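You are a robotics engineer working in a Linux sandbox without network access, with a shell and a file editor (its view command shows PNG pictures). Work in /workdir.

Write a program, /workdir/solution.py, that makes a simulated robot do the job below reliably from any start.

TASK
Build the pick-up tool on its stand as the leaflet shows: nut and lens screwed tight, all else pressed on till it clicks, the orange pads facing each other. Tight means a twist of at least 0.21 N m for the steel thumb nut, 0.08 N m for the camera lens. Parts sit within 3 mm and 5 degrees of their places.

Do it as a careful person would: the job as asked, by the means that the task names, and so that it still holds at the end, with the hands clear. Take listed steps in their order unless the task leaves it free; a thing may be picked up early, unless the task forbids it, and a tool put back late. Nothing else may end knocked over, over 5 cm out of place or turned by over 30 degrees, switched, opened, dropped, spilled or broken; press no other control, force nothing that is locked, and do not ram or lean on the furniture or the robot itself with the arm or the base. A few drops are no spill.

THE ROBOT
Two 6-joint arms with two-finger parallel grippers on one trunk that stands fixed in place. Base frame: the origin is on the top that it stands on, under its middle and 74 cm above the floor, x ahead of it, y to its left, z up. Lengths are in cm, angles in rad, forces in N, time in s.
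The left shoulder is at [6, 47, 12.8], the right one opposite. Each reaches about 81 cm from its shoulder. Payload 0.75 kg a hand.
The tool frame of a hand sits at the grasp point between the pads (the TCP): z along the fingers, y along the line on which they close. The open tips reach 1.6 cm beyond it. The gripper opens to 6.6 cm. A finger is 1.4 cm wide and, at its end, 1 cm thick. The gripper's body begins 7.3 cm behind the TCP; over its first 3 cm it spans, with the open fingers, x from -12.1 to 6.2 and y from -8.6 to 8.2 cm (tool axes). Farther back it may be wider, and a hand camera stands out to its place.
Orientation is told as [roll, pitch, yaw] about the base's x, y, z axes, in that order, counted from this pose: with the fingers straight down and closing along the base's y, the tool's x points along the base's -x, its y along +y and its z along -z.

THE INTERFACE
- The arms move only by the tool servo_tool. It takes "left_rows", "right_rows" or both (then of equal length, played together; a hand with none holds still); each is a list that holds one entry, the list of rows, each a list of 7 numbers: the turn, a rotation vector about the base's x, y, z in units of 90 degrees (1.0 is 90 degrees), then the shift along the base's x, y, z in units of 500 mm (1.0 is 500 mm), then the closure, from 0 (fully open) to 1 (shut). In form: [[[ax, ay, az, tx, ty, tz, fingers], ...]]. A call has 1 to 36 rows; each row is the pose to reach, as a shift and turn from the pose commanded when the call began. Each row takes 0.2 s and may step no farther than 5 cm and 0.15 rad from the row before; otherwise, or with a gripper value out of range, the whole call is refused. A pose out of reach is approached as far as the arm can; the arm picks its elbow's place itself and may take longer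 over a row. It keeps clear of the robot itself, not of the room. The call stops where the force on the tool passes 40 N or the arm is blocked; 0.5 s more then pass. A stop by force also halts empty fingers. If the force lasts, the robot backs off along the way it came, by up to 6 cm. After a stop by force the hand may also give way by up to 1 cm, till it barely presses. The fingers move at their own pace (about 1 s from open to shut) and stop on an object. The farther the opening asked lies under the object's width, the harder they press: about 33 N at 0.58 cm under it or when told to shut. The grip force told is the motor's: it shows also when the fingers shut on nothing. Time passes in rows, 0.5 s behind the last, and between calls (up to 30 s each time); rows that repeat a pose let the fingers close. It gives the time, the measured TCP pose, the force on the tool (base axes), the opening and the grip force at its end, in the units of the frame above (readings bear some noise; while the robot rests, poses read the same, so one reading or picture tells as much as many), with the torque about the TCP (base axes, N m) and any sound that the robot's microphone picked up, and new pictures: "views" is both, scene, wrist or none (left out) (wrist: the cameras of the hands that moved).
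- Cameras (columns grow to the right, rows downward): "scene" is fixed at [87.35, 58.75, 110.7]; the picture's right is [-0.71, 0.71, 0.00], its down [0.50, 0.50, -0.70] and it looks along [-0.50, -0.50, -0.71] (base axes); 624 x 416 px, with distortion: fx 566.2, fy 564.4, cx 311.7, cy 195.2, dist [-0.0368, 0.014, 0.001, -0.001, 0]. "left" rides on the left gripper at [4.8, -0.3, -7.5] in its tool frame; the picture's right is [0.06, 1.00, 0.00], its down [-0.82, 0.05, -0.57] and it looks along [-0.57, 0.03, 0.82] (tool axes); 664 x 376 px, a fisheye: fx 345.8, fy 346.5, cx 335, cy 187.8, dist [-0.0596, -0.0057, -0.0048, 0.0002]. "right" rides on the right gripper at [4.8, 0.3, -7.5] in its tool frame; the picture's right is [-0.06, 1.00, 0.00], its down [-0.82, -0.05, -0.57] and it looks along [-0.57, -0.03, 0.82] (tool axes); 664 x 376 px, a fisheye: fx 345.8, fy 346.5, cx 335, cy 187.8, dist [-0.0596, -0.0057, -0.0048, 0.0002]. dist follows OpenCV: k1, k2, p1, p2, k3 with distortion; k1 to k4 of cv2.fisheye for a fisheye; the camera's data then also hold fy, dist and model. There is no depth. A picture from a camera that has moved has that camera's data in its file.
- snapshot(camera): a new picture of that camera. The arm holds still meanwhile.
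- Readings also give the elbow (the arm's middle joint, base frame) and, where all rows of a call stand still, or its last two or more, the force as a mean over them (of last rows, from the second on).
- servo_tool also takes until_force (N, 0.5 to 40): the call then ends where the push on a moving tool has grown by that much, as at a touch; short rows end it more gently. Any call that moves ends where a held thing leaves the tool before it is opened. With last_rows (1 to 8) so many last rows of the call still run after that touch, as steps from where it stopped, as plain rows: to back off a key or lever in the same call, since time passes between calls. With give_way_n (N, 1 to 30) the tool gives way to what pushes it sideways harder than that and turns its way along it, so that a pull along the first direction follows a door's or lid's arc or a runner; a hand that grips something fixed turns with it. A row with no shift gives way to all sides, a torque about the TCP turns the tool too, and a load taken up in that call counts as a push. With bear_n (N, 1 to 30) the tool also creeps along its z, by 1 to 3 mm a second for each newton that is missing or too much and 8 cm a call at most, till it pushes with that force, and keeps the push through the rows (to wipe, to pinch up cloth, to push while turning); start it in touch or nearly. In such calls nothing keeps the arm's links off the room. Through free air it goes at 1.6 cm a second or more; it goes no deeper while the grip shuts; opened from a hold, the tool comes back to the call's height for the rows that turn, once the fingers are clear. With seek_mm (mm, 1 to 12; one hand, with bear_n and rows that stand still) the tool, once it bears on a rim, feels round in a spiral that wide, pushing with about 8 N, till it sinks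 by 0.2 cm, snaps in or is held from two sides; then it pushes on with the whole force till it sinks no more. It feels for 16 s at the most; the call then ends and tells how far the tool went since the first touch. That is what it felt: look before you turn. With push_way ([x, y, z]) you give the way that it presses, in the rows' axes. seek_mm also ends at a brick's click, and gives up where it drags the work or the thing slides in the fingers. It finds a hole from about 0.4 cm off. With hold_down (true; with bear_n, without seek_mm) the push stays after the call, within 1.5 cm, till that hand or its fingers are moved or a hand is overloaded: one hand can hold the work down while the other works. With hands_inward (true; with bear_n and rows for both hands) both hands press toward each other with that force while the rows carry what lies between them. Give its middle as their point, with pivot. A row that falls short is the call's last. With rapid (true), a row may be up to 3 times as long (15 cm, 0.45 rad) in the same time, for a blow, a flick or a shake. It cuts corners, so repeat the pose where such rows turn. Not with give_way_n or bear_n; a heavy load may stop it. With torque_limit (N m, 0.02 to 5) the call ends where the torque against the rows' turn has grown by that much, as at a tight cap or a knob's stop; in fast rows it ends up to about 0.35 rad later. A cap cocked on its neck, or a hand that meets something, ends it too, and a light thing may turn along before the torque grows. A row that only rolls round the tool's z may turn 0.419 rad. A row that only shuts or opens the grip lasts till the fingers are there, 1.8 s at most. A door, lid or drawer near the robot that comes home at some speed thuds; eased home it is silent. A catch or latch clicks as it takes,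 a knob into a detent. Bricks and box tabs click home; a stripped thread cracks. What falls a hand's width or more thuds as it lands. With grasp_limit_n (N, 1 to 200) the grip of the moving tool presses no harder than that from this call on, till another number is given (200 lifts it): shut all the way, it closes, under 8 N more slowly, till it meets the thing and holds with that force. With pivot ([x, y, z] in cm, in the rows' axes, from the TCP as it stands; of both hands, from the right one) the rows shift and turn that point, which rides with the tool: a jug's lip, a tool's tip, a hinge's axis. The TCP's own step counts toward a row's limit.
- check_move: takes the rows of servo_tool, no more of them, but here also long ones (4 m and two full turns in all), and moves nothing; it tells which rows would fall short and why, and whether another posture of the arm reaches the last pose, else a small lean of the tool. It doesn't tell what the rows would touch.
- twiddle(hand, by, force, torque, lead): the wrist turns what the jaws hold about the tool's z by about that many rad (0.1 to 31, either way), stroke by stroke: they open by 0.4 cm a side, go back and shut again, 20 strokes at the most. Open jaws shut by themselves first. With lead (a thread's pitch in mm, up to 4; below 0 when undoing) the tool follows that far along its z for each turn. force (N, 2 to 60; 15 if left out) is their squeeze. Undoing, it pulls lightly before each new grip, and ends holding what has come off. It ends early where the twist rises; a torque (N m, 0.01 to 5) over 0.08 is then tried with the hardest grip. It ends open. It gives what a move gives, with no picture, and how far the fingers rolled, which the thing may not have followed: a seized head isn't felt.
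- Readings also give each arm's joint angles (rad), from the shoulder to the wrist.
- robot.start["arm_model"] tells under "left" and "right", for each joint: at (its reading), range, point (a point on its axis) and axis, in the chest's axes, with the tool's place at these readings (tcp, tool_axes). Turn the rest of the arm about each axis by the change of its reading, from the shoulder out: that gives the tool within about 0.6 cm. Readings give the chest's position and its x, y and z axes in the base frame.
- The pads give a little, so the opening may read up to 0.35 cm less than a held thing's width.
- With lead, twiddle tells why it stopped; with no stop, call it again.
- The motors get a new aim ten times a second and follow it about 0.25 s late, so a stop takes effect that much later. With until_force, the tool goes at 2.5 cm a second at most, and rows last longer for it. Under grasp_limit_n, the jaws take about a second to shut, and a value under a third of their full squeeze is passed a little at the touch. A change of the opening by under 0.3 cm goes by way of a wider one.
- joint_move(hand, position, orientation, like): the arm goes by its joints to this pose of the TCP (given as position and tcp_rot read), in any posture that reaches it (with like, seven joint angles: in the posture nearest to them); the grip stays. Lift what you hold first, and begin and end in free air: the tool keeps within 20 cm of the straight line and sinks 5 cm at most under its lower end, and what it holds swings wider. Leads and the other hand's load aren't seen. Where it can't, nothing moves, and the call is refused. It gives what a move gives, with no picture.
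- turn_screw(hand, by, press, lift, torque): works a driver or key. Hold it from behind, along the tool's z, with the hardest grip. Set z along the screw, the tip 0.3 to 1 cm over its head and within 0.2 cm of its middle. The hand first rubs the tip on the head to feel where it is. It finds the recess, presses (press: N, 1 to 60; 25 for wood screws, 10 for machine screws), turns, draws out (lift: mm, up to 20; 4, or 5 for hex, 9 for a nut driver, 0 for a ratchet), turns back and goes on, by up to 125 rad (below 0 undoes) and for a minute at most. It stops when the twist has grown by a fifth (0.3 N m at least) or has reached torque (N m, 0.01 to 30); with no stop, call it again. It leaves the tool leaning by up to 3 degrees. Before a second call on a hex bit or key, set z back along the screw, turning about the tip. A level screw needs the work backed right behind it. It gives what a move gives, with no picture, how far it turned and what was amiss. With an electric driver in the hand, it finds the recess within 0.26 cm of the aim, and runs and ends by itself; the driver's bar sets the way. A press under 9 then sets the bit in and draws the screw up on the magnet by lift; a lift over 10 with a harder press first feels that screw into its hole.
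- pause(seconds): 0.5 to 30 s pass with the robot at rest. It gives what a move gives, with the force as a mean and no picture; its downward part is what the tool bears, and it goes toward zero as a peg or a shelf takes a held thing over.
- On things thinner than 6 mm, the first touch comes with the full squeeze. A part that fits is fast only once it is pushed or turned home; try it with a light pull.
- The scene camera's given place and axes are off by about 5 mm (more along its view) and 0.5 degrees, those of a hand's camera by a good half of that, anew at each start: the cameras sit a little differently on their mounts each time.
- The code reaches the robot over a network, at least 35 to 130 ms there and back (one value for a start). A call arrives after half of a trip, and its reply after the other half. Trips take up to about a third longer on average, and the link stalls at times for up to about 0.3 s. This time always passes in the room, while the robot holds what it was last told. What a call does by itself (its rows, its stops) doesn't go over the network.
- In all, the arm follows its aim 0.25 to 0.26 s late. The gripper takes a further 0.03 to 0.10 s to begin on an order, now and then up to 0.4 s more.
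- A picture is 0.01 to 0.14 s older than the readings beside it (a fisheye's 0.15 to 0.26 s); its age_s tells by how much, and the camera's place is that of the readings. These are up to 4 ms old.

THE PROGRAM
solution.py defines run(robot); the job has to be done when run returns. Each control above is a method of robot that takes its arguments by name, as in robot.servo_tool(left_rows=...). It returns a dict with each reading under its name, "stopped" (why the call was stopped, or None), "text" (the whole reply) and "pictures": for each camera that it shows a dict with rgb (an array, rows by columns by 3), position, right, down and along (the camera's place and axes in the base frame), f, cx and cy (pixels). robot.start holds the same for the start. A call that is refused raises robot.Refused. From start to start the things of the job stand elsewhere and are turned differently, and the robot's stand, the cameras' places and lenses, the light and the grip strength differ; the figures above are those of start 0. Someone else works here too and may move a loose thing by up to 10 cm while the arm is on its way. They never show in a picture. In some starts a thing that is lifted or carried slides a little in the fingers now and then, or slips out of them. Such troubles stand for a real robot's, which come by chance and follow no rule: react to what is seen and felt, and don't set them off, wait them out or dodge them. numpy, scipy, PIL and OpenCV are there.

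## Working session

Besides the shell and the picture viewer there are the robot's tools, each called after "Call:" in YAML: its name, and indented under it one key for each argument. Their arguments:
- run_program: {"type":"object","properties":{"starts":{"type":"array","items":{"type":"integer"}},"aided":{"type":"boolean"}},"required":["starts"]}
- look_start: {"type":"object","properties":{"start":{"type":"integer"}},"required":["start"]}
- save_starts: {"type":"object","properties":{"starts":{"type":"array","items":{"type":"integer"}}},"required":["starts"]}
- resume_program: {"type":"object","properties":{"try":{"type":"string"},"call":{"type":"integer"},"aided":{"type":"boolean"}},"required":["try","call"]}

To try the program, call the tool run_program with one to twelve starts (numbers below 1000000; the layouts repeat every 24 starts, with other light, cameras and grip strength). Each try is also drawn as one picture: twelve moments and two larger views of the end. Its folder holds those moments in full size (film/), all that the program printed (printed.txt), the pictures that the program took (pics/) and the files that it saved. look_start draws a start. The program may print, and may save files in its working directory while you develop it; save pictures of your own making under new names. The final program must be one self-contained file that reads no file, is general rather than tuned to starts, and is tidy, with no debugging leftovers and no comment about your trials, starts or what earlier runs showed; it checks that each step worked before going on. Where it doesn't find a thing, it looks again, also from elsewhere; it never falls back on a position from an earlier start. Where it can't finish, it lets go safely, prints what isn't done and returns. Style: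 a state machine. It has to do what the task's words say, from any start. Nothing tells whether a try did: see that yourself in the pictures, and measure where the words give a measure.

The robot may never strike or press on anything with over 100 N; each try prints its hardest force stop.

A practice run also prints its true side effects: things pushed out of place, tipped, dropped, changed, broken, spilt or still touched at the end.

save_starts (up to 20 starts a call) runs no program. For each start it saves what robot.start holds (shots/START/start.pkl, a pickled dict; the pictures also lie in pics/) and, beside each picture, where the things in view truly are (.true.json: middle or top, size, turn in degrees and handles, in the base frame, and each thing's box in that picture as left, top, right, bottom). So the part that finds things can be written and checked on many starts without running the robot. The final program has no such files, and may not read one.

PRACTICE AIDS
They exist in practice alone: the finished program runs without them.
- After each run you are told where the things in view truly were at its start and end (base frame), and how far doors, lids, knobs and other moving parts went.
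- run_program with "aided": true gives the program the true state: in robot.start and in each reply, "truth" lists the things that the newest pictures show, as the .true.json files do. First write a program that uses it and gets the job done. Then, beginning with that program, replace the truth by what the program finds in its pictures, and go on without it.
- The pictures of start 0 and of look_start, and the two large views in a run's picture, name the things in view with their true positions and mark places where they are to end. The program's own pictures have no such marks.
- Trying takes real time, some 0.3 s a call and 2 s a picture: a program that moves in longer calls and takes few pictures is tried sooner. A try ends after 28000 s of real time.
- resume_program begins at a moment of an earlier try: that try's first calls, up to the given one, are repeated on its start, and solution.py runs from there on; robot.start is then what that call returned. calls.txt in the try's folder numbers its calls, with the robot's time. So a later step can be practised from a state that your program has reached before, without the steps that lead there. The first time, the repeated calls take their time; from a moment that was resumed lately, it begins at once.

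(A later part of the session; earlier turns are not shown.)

```bash
cd /workdir && ls && wc -l src/* dev/* && cat build.py && cat src/ORDER
```

```text
build.py
dev
lay.py
mont.py
pics
runs
shots
solution.py
src
start0
v
    10 src/ORDER
    77 src/a_base.py
    69 src/b_models.py
   108 src/b_shape.py
   189 src/c_view.py
    33 src/d_kin.py
    75 src/e_belief.py
   177 src/f_arm.py
    93 src/g_measure.py
   129 src/h_plan.py
   131 src/i_cell.py
    24 dev/crop.py
   102 dev/dims.py
    28 dev/e1.py
    42 dev/e2.py
    26 dev/fing.py
    17 dev/geo.py
    49 dev/lib0.py
    68 dev/load.py
    21 dev/t1.py
    11 dev/t10.py
    43 dev/t11.py
     6 dev/t12.py
    25 dev/t13.py
    10 dev/t14.py
    18 dev/t2.py
    18 dev/t3.py
    14 dev/t4.py
    22 dev/t5.py
    22 dev/t6.py
    10 dev/t7.py
     9 dev/t8.py
    22 dev/t9.py
    28 dev/wrap.py
    14 dev/x1.py
    16 dev/x2.py
    80 dev/x3.py
    18 dev/x3a.py
     5 dev/x3b.py
    40 dev/x4.py
     0 dev/x_left.pkl
     1 dev/xs.pkl
  1900 total
#!/usr/bin/env python3
"""build.py [dev files...]: concatenates src (+ dev files) into solution.py"""
import sys
parts=[open('/workdir/src/'+l.strip()).read().strip('\n') for l in open('/workdir/src/ORDER') if l.strip()]
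parts+=[open(f).read().strip('\n') for f in sys.argv[1:]]
s='\n\n\n'.join(parts)+'\n'
compile(s,'solution.py','exec')
open('/workdir/solution.py','w').write(s); print(s.count('\n'),'lines')
a_base.py
b_shape.py
b_models.py
c_view.py
d_kin.py
e_belief.py
f_arm.py
g_measure.py
h_plan.py
i_cell.py
```

```bash
cd /workdir && cat src/a_base.py src/b_shape.py src/b_models.py
```

```text
from collections import namedtuple

import cv2
import numpy as np
from scipy.linalg import block_diag
from scipy.spatial.transform import Rotation

# ----------------------------------------------------------------------------------------
# Poses (4x4 matrices, cm) and twists (turn, shift)
# ----------------------------------------------------------------------------------------

DEG = np.pi / 180
X, Y, Z = np.eye(3)
DOWN = np.diag([-1.0, 1.0, -1.0])


def turn(vector):
    return cv2.Rodrigues(np.asarray(vector, float))[0]


def turn_vector(matrix):
    return Rotation.from_matrix(matrix).as_rotvec()


def pose(position=(0, 0, 0), rotation=None):
    out = np.eye(4)
    out[:3, 3] = position
    if rotation is not None:
        out[:3, :3] = rotation
    return out


def flat(x, y, z=0.0, yaw=0.0):
    return pose((x, y, z), turn(Z * yaw))


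def inverse(p):
    return pose(-p[:3, :3].T @ p[:3, 3], p[:3, :3].T)


def apply(p, points):
    return np.asarray(points, float) @ p[:3, :3].T + p[:3, 3]


def moved(p, twist):
    """The pose after a twist given in its own axes."""
    return p @ pose(twist[3:], turn(twist[:3]))


def twist_between(a, b):
    d = inverse(a) @ b
    return np.r_[turn_vector(d[:3, :3]), d[:3, 3]]


def adjoint(p):
    """Carries a twist from the axes of p into the axes that p is given in."""
    out = np.zeros((6, 6))
    out[:3, :3] = out[3:, 3:] = p[:3, :3]
    out[3:, :3] = np.cross(p[:3, 3], p[:3, :3].T).T
    return out


def yaw_of(p):
    return np.arctan2(p[1, 0], p[0, 0])


def wrap(angle, period=2 * np.pi):
    return (angle + period / 2) % period - period / 2


def unit(v):
    return v / (np.linalg.norm(v, axis=-1, keepdims=True) + 1e-12)


def spread(turns_deg, shifts):
    """Covariance of a twist from its standard deviations."""
    return np.diag(np.r_[np.ones(3) * turns_deg * DEG, np.ones(3) * shifts] ** 2)
# ----------------------------------------------------------------------------------------
# Solid models made of boxes and upright round pieces
# ----------------------------------------------------------------------------------------


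def box(material, size_x, size_y, z0, z1, x=0.0, y=0.0):
    return [(material, False, x, y, z0, z1, size_x / 2, size_y / 2)]


def disc(material, diameter, z0, z1, x=0.0, y=0.0, bore=0.0):
    return [(material, True, x, y, z0, z1, diameter / 2, bore / 2)]


def rim(material, size_x, size_y, wall, z0, z1, x=0.0, y=0.0):
    pieces = []
    for side in (-1, 1):
        pieces += box(material, size_x, wall, z0, z1, x, y + side * (size_y - wall) / 2)
        pieces += box(material, wall, size_y - 2 * wall, z0, z1, x + side * (size_x - wall) / 2, y)
    return pieces


class Shape:
    """Pieces that rays can be cast at, and whose edges can be listed for a point of view."""

    def __init__(self, pieces, step=0.2):
        self.pieces = pieces
        self.material = np.array([MATERIALS.index(p[0]) for p in pieces])
        self.round = np.array([p[1] for p in pieces])
        self.x, self.y, self.z0, self.z1, self.a, self.b = np.array([p[2:] for p in pieces], float).T
        half_y = np.where(self.round, self.a, self.b)
        self.lows = np.c_[self.x - self.a, self.y - half_y, self.z0]
        self.highs = np.c_[self.x + self.a, self.y + half_y, self.z1]
        self.low, self.high = self.lows.min(0), self.highs.max(0)
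        self.radius = np.hypot(*np.maximum(-self.low, self.high)[:2])
        self.corners = np.stack(np.meshgrid(*np.c_[self.low, self.high]), -1).reshape(-1, 3)
        self.hull = np.stack(np.meshgrid(*(np.linspace(*ends, int(np.ptp(ends) / 2) + 2)
                                           for ends in np.c_[self.low, self.high])), -1).reshape(-1, 3)
        self.step = step
        self.fixed_edges = [edge for i in range(len(pieces)) for edge in self._edges(i)]

    def _line(self, start, end):
        n = max(1, round(np.linalg.norm(end - start) / self.step))
        share = (np.arange(n)[:, None] + 0.5) / n
        return np.c_[start + share * (end - start), np.tile(unit(end - start), (n, 1))]

    def _edges(self, i):
        """Rows of a point and the edge's direction there."""
        low, high = self.lows[i], self.highs[i]
        if self.round[i]:
            for radius in (r for r in (self.a[i], self.b[i]) if r > 0):
                n = max(10, round(2 * np.pi * radius / self.step))
                c, s = np.cos(np.arange(n) * 2 * np.pi / n), np.sin(np.arange(n) * 2 * np.pi / n)
                for z in [high[2]] + [low[2]] * bool(high[2] - low[2] > 0.05):
                    yield np.c_[self.x[i] + radius * c, self.y[i] + radius * s, 0 * c + z, -s, c, 0 * c]
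            return
        ends = [{high[k]} if high[k] - low[k] < 0.05 else {low[k], high[k]} for k in range(3)]
        for k in range(3):
            for u in ends[(k + 1) % 3] if len(ends[k]) > 1 else ():
                for v in ends[(k + 2) % 3]:
                    yield self._line(np.roll([low[k], u, v], k), np.roll([high[k], u, v], k))

    def edges(self, eye):
        rows = list(self.fixed_edges)
        for i in np.flatnonzero(self.round & (self.z1 - self.z0 > 0.15)):
            away = eye[:2] - (self.x[i], self.y[i])
            if np.hypot(*away) > self.a[i] * 1.01:
                for side in (-1, 1):
                    angle = np.arctan2(away[1], away[0]) + side * np.arccos(self.a[i] / np.hypot(*away))
                    foot = np.array([self.x[i] + self.a[i] * np.cos(angle),
                                     self.y[i] + self.a[i] * np.sin(angle), self.z0[i]])
                    rows.append(self._line(foot, foot + Z * (self.z1[i] - self.z0[i])))
        rows = np.vstack(rows)
        return rows[:, :3], rows[:, 3:]

    def cast(self, eye, rays):
        """For each ray: how many of its lengths away it hits, which piece, and which face (2 is level)."""
        rays = np.where(np.abs(rays) < 1e-9, 1e-9, rays)
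        t0 = (self.lows - eye)[None] / rays[:, None]
        t1 = (self.highs - eye)[None] / rays[:, None]
        near, far = np.minimum(t0, t1), np.maximum(t0, t1)
        enter, leave, face = near.max(2), far.min(2), near.argmax(2)
        k = self.round
        if k.any():
            offset = eye[:2] - np.c_[self.x[k], self.y[k]]
            square = (rays[:, :2] ** 2).sum(1)[:, None]
            middle = -(rays[:, :2] @ offset.T) / square
            miss = (offset ** 2).sum(1) - middle ** 2 * square
            outer = np.sqrt(np.maximum(self.a[k] ** 2 - miss, 0) / square)
            inner = np.sqrt(np.maximum(self.b[k] ** 2 - miss, 0) / square)
            start = np.maximum(near[:, k, 2], middle - outer)
            side = np.where(start > near[:, k, 2], 0, 2)
            in_bore = np.abs(start - middle) < inner
            enter[:, k] = np.where(in_bore, middle + inner, start)
            leave[:, k] = np.minimum(far[:, k, 2], middle + outer)
            face[:, k] = np.where(in_bore, 1, side)
        enter[(enter >= leave) | (enter < 0)] = np.inf
        piece = enter.argmin(1)
        rows = np.arange(len(rays))
        return enter[rows, piece], piece, face[rows, piece]

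    def distance(self, points, stretch=1):
        """How far each point is from the shape, taken as reaching down to the bench; heights count stretched."""
        dx, dy = np.abs(points[:, :1] - self.x), np.abs(points[:, 1:2] - self.y)
        ex, ey = dx - self.a, dy - self.b
        beside = np.where(self.round, np.hypot(dx, dy) - self.a,
                          np.hypot(np.maximum(ex, 0), np.maximum(ey, 0)) + np.minimum(np.maximum(ex, ey), 0))
        above = (points[:, 2:] - self.z1) * stretch
        return (np.hypot(np.maximum(beside, 0), np.maximum(above, 0)) + np.minimum(np.maximum(beside, above), 0)).min(1)
TABLE_COLOUR = np.array([110.0, 140.0, 170.0])
COLOURS = {  # side, top
    "alu": ((130, 130, 135), (185, 182, 185)),
    "steel": ((95, 110, 120), (170, 165, 160)),
    "stand": ((55, 62, 72), (75, 85, 100)),
    "black": ((30, 32, 35), (45, 45, 48)),
    "white": ((170, 172, 172), (235, 240, 240)),
    "red": ((150, 40, 40), (190, 60, 55)),
    "blue": ((35, 70, 160), (55, 100, 195)),
    "green": ((40, 120, 55), (70, 160, 85)),
    "orange": ((215, 100, 35), (220, 110, 45)),
    "brass": ((120, 105, 35), (190, 150, 55)),
    "yellow": ((175, 165, 45), (205, 195, 70)),
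    "glass": ((45, 45, 95), (45, 45, 95)),
    "slate": ((75, 90, 110), (140, 140, 155)),
    "socket": ((45, 43, 42), (70, 66, 64)),
    "hole": ((40, 40, 42), (40, 40, 42)),
}
MATERIALS = list(COLOURS)
FACE_COLOURS = np.array(list(COLOURS.values()), float)


def both(make):
    return make(-1) + make(1)


def coupling(colour):
    return disc("steel", 1.37, 0, 1.44) + disc(colour, 1.39, 1.44, 2.5) + disc("hole", 0.56, 2.5, 2.51)


def nipple(colour, x):
    return disc(colour, 1.76, 0.8, 0.82, x, -3.8) + disc("brass", 0.6, 0.8, 1.7, x, -3.8)


STAND_TOP = 4.3
MODELS = {
    "stand": (box("stand", 16.3, 9.0, 0, 0.8) + disc("stand", 4.7, 0.8, 3.45) + disc("steel", 6.2, 3.45, STAND_TOP)
              + disc("steel", 0.6, STAND_TOP, 7.96) + disc("steel", 0.44, STAND_TOP, 5.55, 0, 2.6)
              + box("yellow", 7.0, 1.25, 0.8, 0.81, 0, -3.6)
              + both(lambda s: box("stand", 0.95, 7.95, 0.8, STAND_TOP, 7.2 * s)
                     + box("stand", 2.0, 1.8, 0, 0.35, 9.15 * s))),
    "plate": (box("alu", 19, 9.6, 0, 0.8) + disc("alu", 3.8, 0.8, 2.4) + disc("hole", 0.66, 2.4, 2.41)
              + disc("hole", 0.6, 0.8, 0.81, 0, 2.6) + nipple("red", -2.6) + nipple("blue", 0.8)
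              + rim("alu", 4.7, 4.7, 0.3, 0.8, 1.4, -6.6) + rim("alu", 5.9, 3.3, 0.3, 0.8, 1.4, 6.2, -1.8)
              + rim("alu", 5.7, 2.5, 0.3, 0.8, 1.4, 6.2, 3.3)),
    "nut": disc("steel", 1.6, 0, 0.7) + disc("steel", 2.75, 0.7, 1.9) + disc("hole", 0.64, 1.9, 1.91),
    "blue coupling": coupling("blue"),
    "red coupling": coupling("red"),
    "vacuum block": (box("brass", 5, 1.8, 0, 2.33)
                     + both(lambda s: disc("steel", 1.0, 2.33, 5.39, 1.6 * s) + disc("steel", 0.44, 5.39, 6.1, 1.6 * s))),
    "gripper body": (box("slate", 5.2, 2.6, 0, 4.0)
                     + both(lambda s: rim("socket", 1.64, 2.04, 0.28, 4.0, 4.8, 1.6 * s)
                            + box("black", 3.8, 0.02, 2.2, 2.8, 0, 1.3 * s))),
    "camera": (box("black", 4, 4, 0, 4.42) + disc("steel", 3.42, 4.42, 5.0, bore=2.58)
               + both(lambda s: box("yellow", 2.65, 0.02, 1.94, 3.17, 0, 2 * s)
                      + box("yellow", 0.02, 2.65, 1.94, 3.17, 2 * s))),
    "lens": (disc("black", 2.5, 0, 0.83) + disc("black", 3.87, 0.83, 2.09) + disc("black", 3.35, 2.09, 3.3)
             + disc("black", 3.35, 3.3, 3.6, bore=2.84) + disc("glass", 2.84, 3.3, 3.31)),
    "cup": disc("green", 1.34, 0, 1.14) + disc("green", 1.52, 1.14, 1.71) + disc("green", 1.82, 1.71, 1.9),
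    "finger": box("steel", 0.98, 1.38, 0, 4.4) + box("orange", 0.31, 1.38, 2.87, 4.4, 0.645),
    "ring light": (disc("black", 5.78, 0, 0.94, bore=3.5) + disc("black", 5.1, 0.94, 1.6, bore=3.5)
                   + disc("yellow", 4.65, 1.6, 1.61, bore=3.96)),
    "diffuser": disc("white", 5.77, 0, 0.75, bore=5.3) + disc("white", 5.77, 0.75, 1.1, bore=3.15),
    "rest": box("alu", 9, 4, 0, 0.45) + both(lambda s: rim("alu", 1.8, 2.25, 0.3, 0.45, 1.4, 2.15 * s)),
    "leaflet": [piece for k in range(9) for piece in box("white", 42, 1.5, 0, 3 * k + 2, 0, 1.5 * k + 0.75)],
    "pole": disc("alu", 11.5, 0, 4.5) + disc("black", 9.5, 4.5, 12) + disc("slate", 6, 12, 90),
    "arm base": disc("black", 20, 0, 1.5) + disc("black", 14, 1.5, 17),
}
SHAPES = {kind: Shape(pieces) for kind, pieces in MODELS.items()}
```

```bash
cd /workdir && cat src/c_view.py src/d_kin.py src/e_belief.py
```

```text
# ----------------------------------------------------------------------------------------
# Pictures, and fitting a model's edges to them
# ----------------------------------------------------------------------------------------


class Lens:
    """The fisheye model of a hand's camera."""

    def __init__(self, picture):
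        self.focal = np.array([picture["f"], picture["fy"]], float)
        self.centre = np.array([picture["cx"], picture["cy"]], float)
        self.dist = np.array(picture["dist"], float)
        self.height, self.width = picture["rgb"].shape[:2]
        self.angles = np.linspace(0, 1.25, 600)
        self.radii = self._radius(self.angles)
        self.grid = np.dstack(np.meshgrid(np.arange(self.width), np.arange(self.height))).astype(float)
        self.grid_rays = self.rays(self.grid)

    def _radius(self, angle):
        s = angle * angle
        k = self.dist
        return angle * (1 + s * (k[0] + s * (k[1] + s * (k[2] + s * k[3]))))

    def project(self, points):
        r = np.hypot(points[..., 0], points[..., 1]) + 1e-12
        scale = self._radius(np.minimum(np.arctan2(r, points[..., 2]), 1.4)) / r
        return points[..., :2] * scale[..., None] * self.focal + self.centre

    def rays(self, pixels):
        d = (np.asarray(pixels, float) - self.centre) / self.focal
        r = np.hypot(d[..., 0], d[..., 1]) + 1e-12
        angle = np.interp(r, self.radii, self.angles)
        return np.concatenate([d * (np.sin(angle) / r)[..., None], np.cos(angle)[..., None]], -1)


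def sample(image, pixels, how=cv2.INTER_LINEAR):
    """The image's values at an array of pixel positions; zero outside it."""
    rows = np.asarray(pixels, np.float32).reshape(-1, 2)
    padded = np.zeros((-(-max(len(rows), 1) // 256) * 256, 2), np.float32)
    padded[:len(rows)] = rows
    values = cv2.remap(image, padded.reshape(-1, 256, 2), None, how)
    return values.reshape(len(padded), -1)[:len(rows)].reshape(np.shape(pixels)[:-1] + image.shape[2:])


class View:
    """One picture of a hand's camera, with its colours scaled so that the bench has a set colour."""

    FINGER = [[(0.55, -0.03, 1.65), (-0.6, -0.03, 1.65), (0.55, 0.15, 1.65), (-0.9, -0.03, -6.5),
               (0.9, 3.3, -3.8), (0.9, 3.3, -7.0), (1.3, 0.0, -7.0)],
              [(1.3, 0.7, -3.6), (2.0, 0.7, -3.9), (2.9, 0.7, -5.2), (1.3, 3.2, -3.6), (2.0, 2.6, -3.9),
               (2.9, 2.3, -5.2), (2.9, 0.1, -7.4), (2.9, 4.0, -7.4), (0.9, 0.0, -6.0)]]

    def __init__(self, picture, lens, mount, opening):
        self.lens = lens
        self.clear = self._clear_part(mount, opening)
        rgb = picture["rgb"].astype(np.float32)
        some = rgb[::4, ::4][self.clear[::4, ::4] > 0]
        bluish = some[(some[:, 2] > 1.12 * some[:, 0] + 4) & (some[:, 1] > some[:, 0]) & (some[:, 1] > 70)]
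        bench = np.median(bluish if len(bluish) > 200 else some, axis=0)
        self.image = rgb * (TABLE_COLOUR / bench).astype(np.float32)
        smooth = cv2.GaussianBlur(self.image, (0, 0), 0.6)
        self.slope_x = cv2.Scharr(smooth, cv2.CV_32F, 1, 0, scale=1 / 32)
        self.slope_y = cv2.Scharr(smooth, cv2.CV_32F, 0, 1, scale=1 / 32)

    def _clear_part(self, mount, opening):
        """The part of the picture that neither the fingers nor the lens's rim hide."""
        lens = self.lens
        clear = (lens.grid_rays[..., 2] > np.cos(1.03)).astype(np.uint8)
        share = np.linspace(0, 1, 8)[:, None, None, None]
        for side in (-1, 1):
            for corners in self.FINGER:
                corners = apply(inverse(mount), (np.array(corners) + (0, opening / 2, 0)) * (1, side, 1))
                pixels = lens.project(corners[:, None] * share + corners * (1 - share)).reshape(-1, 2)
                cv2.fillConvexPoly(clear, cv2.convexHull(pixels.round().astype(np.int32)), 0)
        return cv2.erode(clear, np.ones((7, 7), np.uint8), borderValue=0)


class Outline:
    """The edge points of a shape that a view can see, with the colour step expected across each."""

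    def __init__(self, view, shape, seen_at, hiders=(), on_table=False):
        lens = view.lens
        back = inverse(seen_at)
        eye = back[:3, 3]
        points, along = shape.edges(eye)
        local = apply(seen_at, points)
        pixels = lens.project(local)
        keep = sample(view.clear, pixels, cv2.INTER_NEAREST) > 0
        points, along, local, pixels = points[keep], along[keep], local[keep], pixels[keep]
        distance = np.linalg.norm(local, axis=1)
        keep = shape.cast(eye, unit(points - eye))[0] > distance - 0.08
        stretch = lens.project(local + 0.01 * along @ seen_at[:3, :3].T) - pixels
        normals = unit(stretch)[:, ::-1] * (1, -1)
        sides, depths = [], []
        for side in (-1, 1):
            reach, piece, face = shape.cast(eye, lens.rays(pixels + side * 1.2 * normals) @ seen_at[:3, :3])
            sides.append(np.where(np.isfinite(reach), shape.material[piece] * 3 + face, -1))
            depths.append(np.minimum(reach, 1e3))
            for other, other_at in hiders:
                rays = lens.rays(pixels + side * 3 * normals) @ other_at[:3, :3]
                keep &= other.cast(inverse(other_at)[:3, 3], rays)[0] > distance
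        keep &= (sides[0] != sides[1]) | (np.abs(depths[0] - depths[1]) > 1)
        colours = [np.where((s < 0)[:, None], TABLE_COLOUR, FACE_COLOURS[s // 3, 1 * (s % 3 == 2)]) for s in sides]
        known = (sides[0] // 3 != sides[1] // 3) & (on_table | (np.minimum(*sides) >= 0))
        contrast = (colours[1] - colours[0]) * known[:, None]
        self.contrast = (unit(contrast) * (np.linalg.norm(contrast, axis=1, keepdims=True) > 60))[keep]
        self.weight = np.minimum(np.linalg.norm(stretch, axis=1) * 100 * shape.step / 4, 1)[keep]
        self.points, self.pixels, self.normals = points[keep], pixels[keep], normals[keep]

    def strength(self, view, shifts):
        """How strong a matching edge the picture has at each point, for each shift of the points."""
        at = self.pixels[:, None] + shifts
        slope = (sample(view.slope_x, at) * self.normals[:, :1, None]
                 + sample(view.slope_y, at) * self.normals[:, 1:, None])
        size = np.linalg.norm(slope, axis=2)
        agree = np.einsum("nsc,nc->ns", slope, self.contrast) / (size + 1e-6)
        agree = np.where(self.contrast.any(1)[:, None], np.clip(0.6 + agree, 0.1, 1), 1)
        return size * agree * (sample(view.clear, at, cv2.INTER_NEAREST) > 0)


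def pixel_jacobian(lens, seen_at, points):
    """How the points' pixels move with a twist of the shape."""
    local = apply(seen_at, points)
    pixels = lens.project(local)
    by_shift = np.stack([(lens.project(local + 1e-4 * seen_at[:3, k]) - pixels) / 1e-4 for k in range(3)], 2)
    return np.concatenate([np.cross(points[:, None], by_shift), by_shift], 2)


class Fit:
    """A shape's pose in a camera's frame, refined on the picture's edges from a guess with a covariance."""

    NOISE = 1.2

    def __init__(self, view, shape, guess, doubt, search=0, hiders=(), on_table=False, start=None):
        self.view, self.guess, self.prior = view, guess, np.linalg.inv(doubt)
        self.seen_at = guess if start is None else start
        self.information, self.pull, self.support, self.count = np.zeros((6, 6)), np.zeros(6), 0.0, 0.0
        for stage, widths in enumerate([()] * bool(search) + [(4, 3, 2.5, 2), (2, 1.5, 1.2, 1), (1, 0.8, 0.7, 0.7)]):
            self.outline = Outline(view, shape, self.seen_at, hiders, on_table)
            if len(self.outline.points) < 8:
                self.support = 0.0
                return
            if widths:
                self._refine(widths)
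            else:
                self._search(search)
        self.doubt = np.linalg.inv(self.prior + self.information)

    def _search(self, reach):
        """Slides the whole outline over the picture and takes the best place."""
        outline = self.outline
        steps = np.arange(-reach, reach + 0.1, 1.5)
        shifts = np.dstack(np.meshgrid(steps, steps)).reshape(-1, 2)
        few = np.linspace(0, len(outline.points) - 1, min(160, len(outline.points))).astype(int)
        for name in ("points", "pixels", "normals", "contrast", "weight"):
            setattr(outline, name, getattr(outline, name)[few])
        strength = outline.strength(self.view, shifts)
        score = outline.weight @ (strength / (strength + 8))
        best = shifts[np.argmax(score * (1 - 0.15 * (shifts ** 2).sum(1) / reach ** 2))]
        jacobian = pixel_jacobian(self.view.lens, self.seen_at, outline.points).reshape(-1, 6) / np.sqrt(len(few))
        wanted = np.tile(best, len(few)) / np.sqrt(len(few))
        step = np.linalg.solve(jacobian.T @ jacobian + self.prior, jacobian.T @ wanted)
        self.seen_at = moved(self.seen_at, step)

    def _refine(self, widths):
        outline, lens = self.outline, self.view.lens
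        offsets = np.arange(-2.5 * widths[0] - 1, 2.5 * widths[0] + 1.1, 0.5)
        profile = outline.strength(self.view, outline.normals[:, None] * offsets[:, None])
        before, here, after = profile[:, :-2], profile[:, 1:-1], profile[:, 2:]
        peak = (here > before) & (here >= after) & (here > 1.5)
        place = offsets[1:-1] + 0.25 * (before - after) / np.minimum(before - 2 * here + after, -1e-6) * peak
        worth = peak * here ** 2 / (here ** 2 + 6.0 ** 2)
        for width in widths:
            jacobian = np.einsum("nk,nkj->nj", outline.normals, pixel_jacobian(lens, self.seen_at, outline.points))
            now = ((lens.project(apply(self.seen_at, outline.points)) - outline.pixels) * outline.normals).sum(1)
            miss = place - now[:, None]
            belief = worth * np.exp(-0.5 * (miss / width) ** 2)
            total = belief.sum(1) + 1e-9
            weight = outline.weight * total / (total + 0.25)
            residual = (belief * miss).sum(1) / total
            scaled = jacobian.T * weight / max(self.NOISE, width) ** 2
            self.information = scaled @ jacobian
            step = np.linalg.solve(self.information + self.prior,
                                   scaled @ residual + self.prior @ twist_between(self.seen_at, self.guess))
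            self.pull = scaled @ residual - self.information @ step
            self.seen_at = moved(self.seen_at, step)
        self.count = outline.weight.sum()
        self.support = outline.weight @ belief.max(1) / self.count
        self.residual, self.weight = residual, weight
# ----------------------------------------------------------------------------------------
# The arm's kinematics (six joints; the left arm's turning joints are mirrored to the right's sense)
# ----------------------------------------------------------------------------------------

UPPER_ARM = np.array([5.95, 0.0, 30.0])
FOREARM = 30.0
HAND = 19.98


def chain(shoulder, q):
    """The tool's pose, and a point on and the direction of each joint's axis."""
    waist = turn(Z * q[0])
    upper = waist @ turn(Y * q[1])
    fore = upper @ turn(Y * q[2])
    rolled = fore @ turn(Z * q[3])
    tool = rolled @ turn(Y * q[4]) @ turn(Z * q[5])
    elbow = shoulder + upper @ UPPER_ARM
    wrist = elbow + fore[:, 2] * FOREARM
    points = np.array([shoulder, shoulder, elbow, wrist, wrist, wrist])
    axes = np.array([Z, waist[:, 1], waist[:, 1], fore[:, 2], rolled[:, 1], tool[:, 2]])
    return pose(wrist + tool[:, 2] * HAND, tool), points, axes


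def joints_for(shoulder, tool):
    wrist = tool[:3, 3] - tool[:3, 2] * HAND - shoulder
    upper, slant = np.linalg.norm(UPPER_ARM), np.arctan2(UPPER_ARM[0], UPPER_ARM[2])
    bend = np.arccos(np.clip((wrist @ wrist - upper ** 2 - FOREARM ** 2) / (2 * upper * FOREARM), -1, 1))
    lift = (np.arctan2(np.hypot(*wrist[:2]), wrist[2]) - slant
            - np.arctan2(FOREARM * np.sin(bend), upper + FOREARM * np.cos(bend)))
    waist = np.arctan2(wrist[1], wrist[0])
    rest = (turn(Z * waist) @ turn(Y * (lift + bend + slant))).T @ tool[:3, :3]
    return np.array([waist, lift, bend + slant, np.arctan2(rest[1, 2], rest[0, 2]),
                     np.arccos(np.clip(rest[2, 2], -1, 1)), np.arctan2(rest[2, 1], -rest[2, 0])])
# ----------------------------------------------------------------------------------------
# What is believed about the arms' errors and the things' poses: one Kalman filter
# ----------------------------------------------------------------------------------------


class Belief:
    def __init__(self):
        self.cov = np.zeros((0, 0))
        self.slots = {}

    def reset(self, owner, cov):
        """Forgets all about an owner's errors but this covariance."""
        if owner not in self.slots:
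            self.slots[owner] = np.arange(len(cov)) + len(self.cov)
            self.cov = np.pad(self.cov, (0, len(cov)))
        self.evolve(owner, np.zeros(len(cov)), cov)

    def evolve(self, owner, kept, noise):
        slot = self.slots[owner]
        self.cov[slot] *= kept[:, None]
        self.cov[:, slot] *= kept
        self.cov[np.ix_(slot, slot)] += noise

    def derive(self, owner, jacobians, noise):
        """Makes an owner's errors those that follow from others', plus some of its own."""
        slot, jacobian = self._stack(jacobians)
        own = self.slots[owner]
        cross = jacobian @ self.cov[slot]
        inner = cross[:, slot] @ jacobian.T + noise
        self.cov[own], self.cov[:, own] = cross, cross.T
        self.cov[np.ix_(own, own)] = inner

    def doubt(self, jacobians):
        slot, jacobian = self._stack(jacobians)
        return jacobian @ self.cov[np.ix_(slot, slot)] @ jacobian.T

    def learn(self, jacobians, information, pull):
        """Takes in a measurement, given as its information matrix and its pull on the prediction."""
        slot, jacobian = self._stack(jacobians)
        cross = self.cov[:, slot] @ jacobian.T
        gain = cross @ np.linalg.inv(np.eye(len(pull)) + information @ jacobian @ cross[slot])
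        self.cov -= gain @ information @ cross.T
        self.cov = (self.cov + self.cov.T) / 2
        change = gain @ pull
        for owner, slot in self.slots.items():
            owner.correct(change[slot])

    def _stack(self, jacobians):
        return np.concatenate([self.slots[owner] for owner in jacobians]), np.hstack(list(jacobians.values()))


class Thing:
    """A part or a fixture. Its pose is in the base frame, or in the tool frame of the arm that holds it."""

    def __init__(self, kind, at):
        self.kind, self.at, self.shape = kind, at, SHAPES[kind]
        self.holder = None

    def correct(self, twist):
        self.at = moved(self.at, twist)

    def footprint(self):
        """An upright shape that encloses the thing, and its pose."""
        if self.at[2, 2] > 0.95:
            return self.shape, self.at
        axis = self.at[:2, 2] if self.at[2, 2] > -0.9 else self.at[:2, 0]
        level = flat(*self.at[:2, 3], 0, np.arctan2(axis[1], axis[0]))
        corners = apply(inverse(level) @ self.at, self.shape.corners)
        low, high = corners.min(0), corners.max(0)
        return Shape(box("black", *(high - low)[:2], 0, high[2], *(high + low)[:2] / 2), 9), level


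def gap(a, b):
    """The distance between the circles that enclose two things' feet."""
    return np.linalg.norm((a.at - b.at)[:2, 3]) - a.shape.radius - b.shape.radius
```

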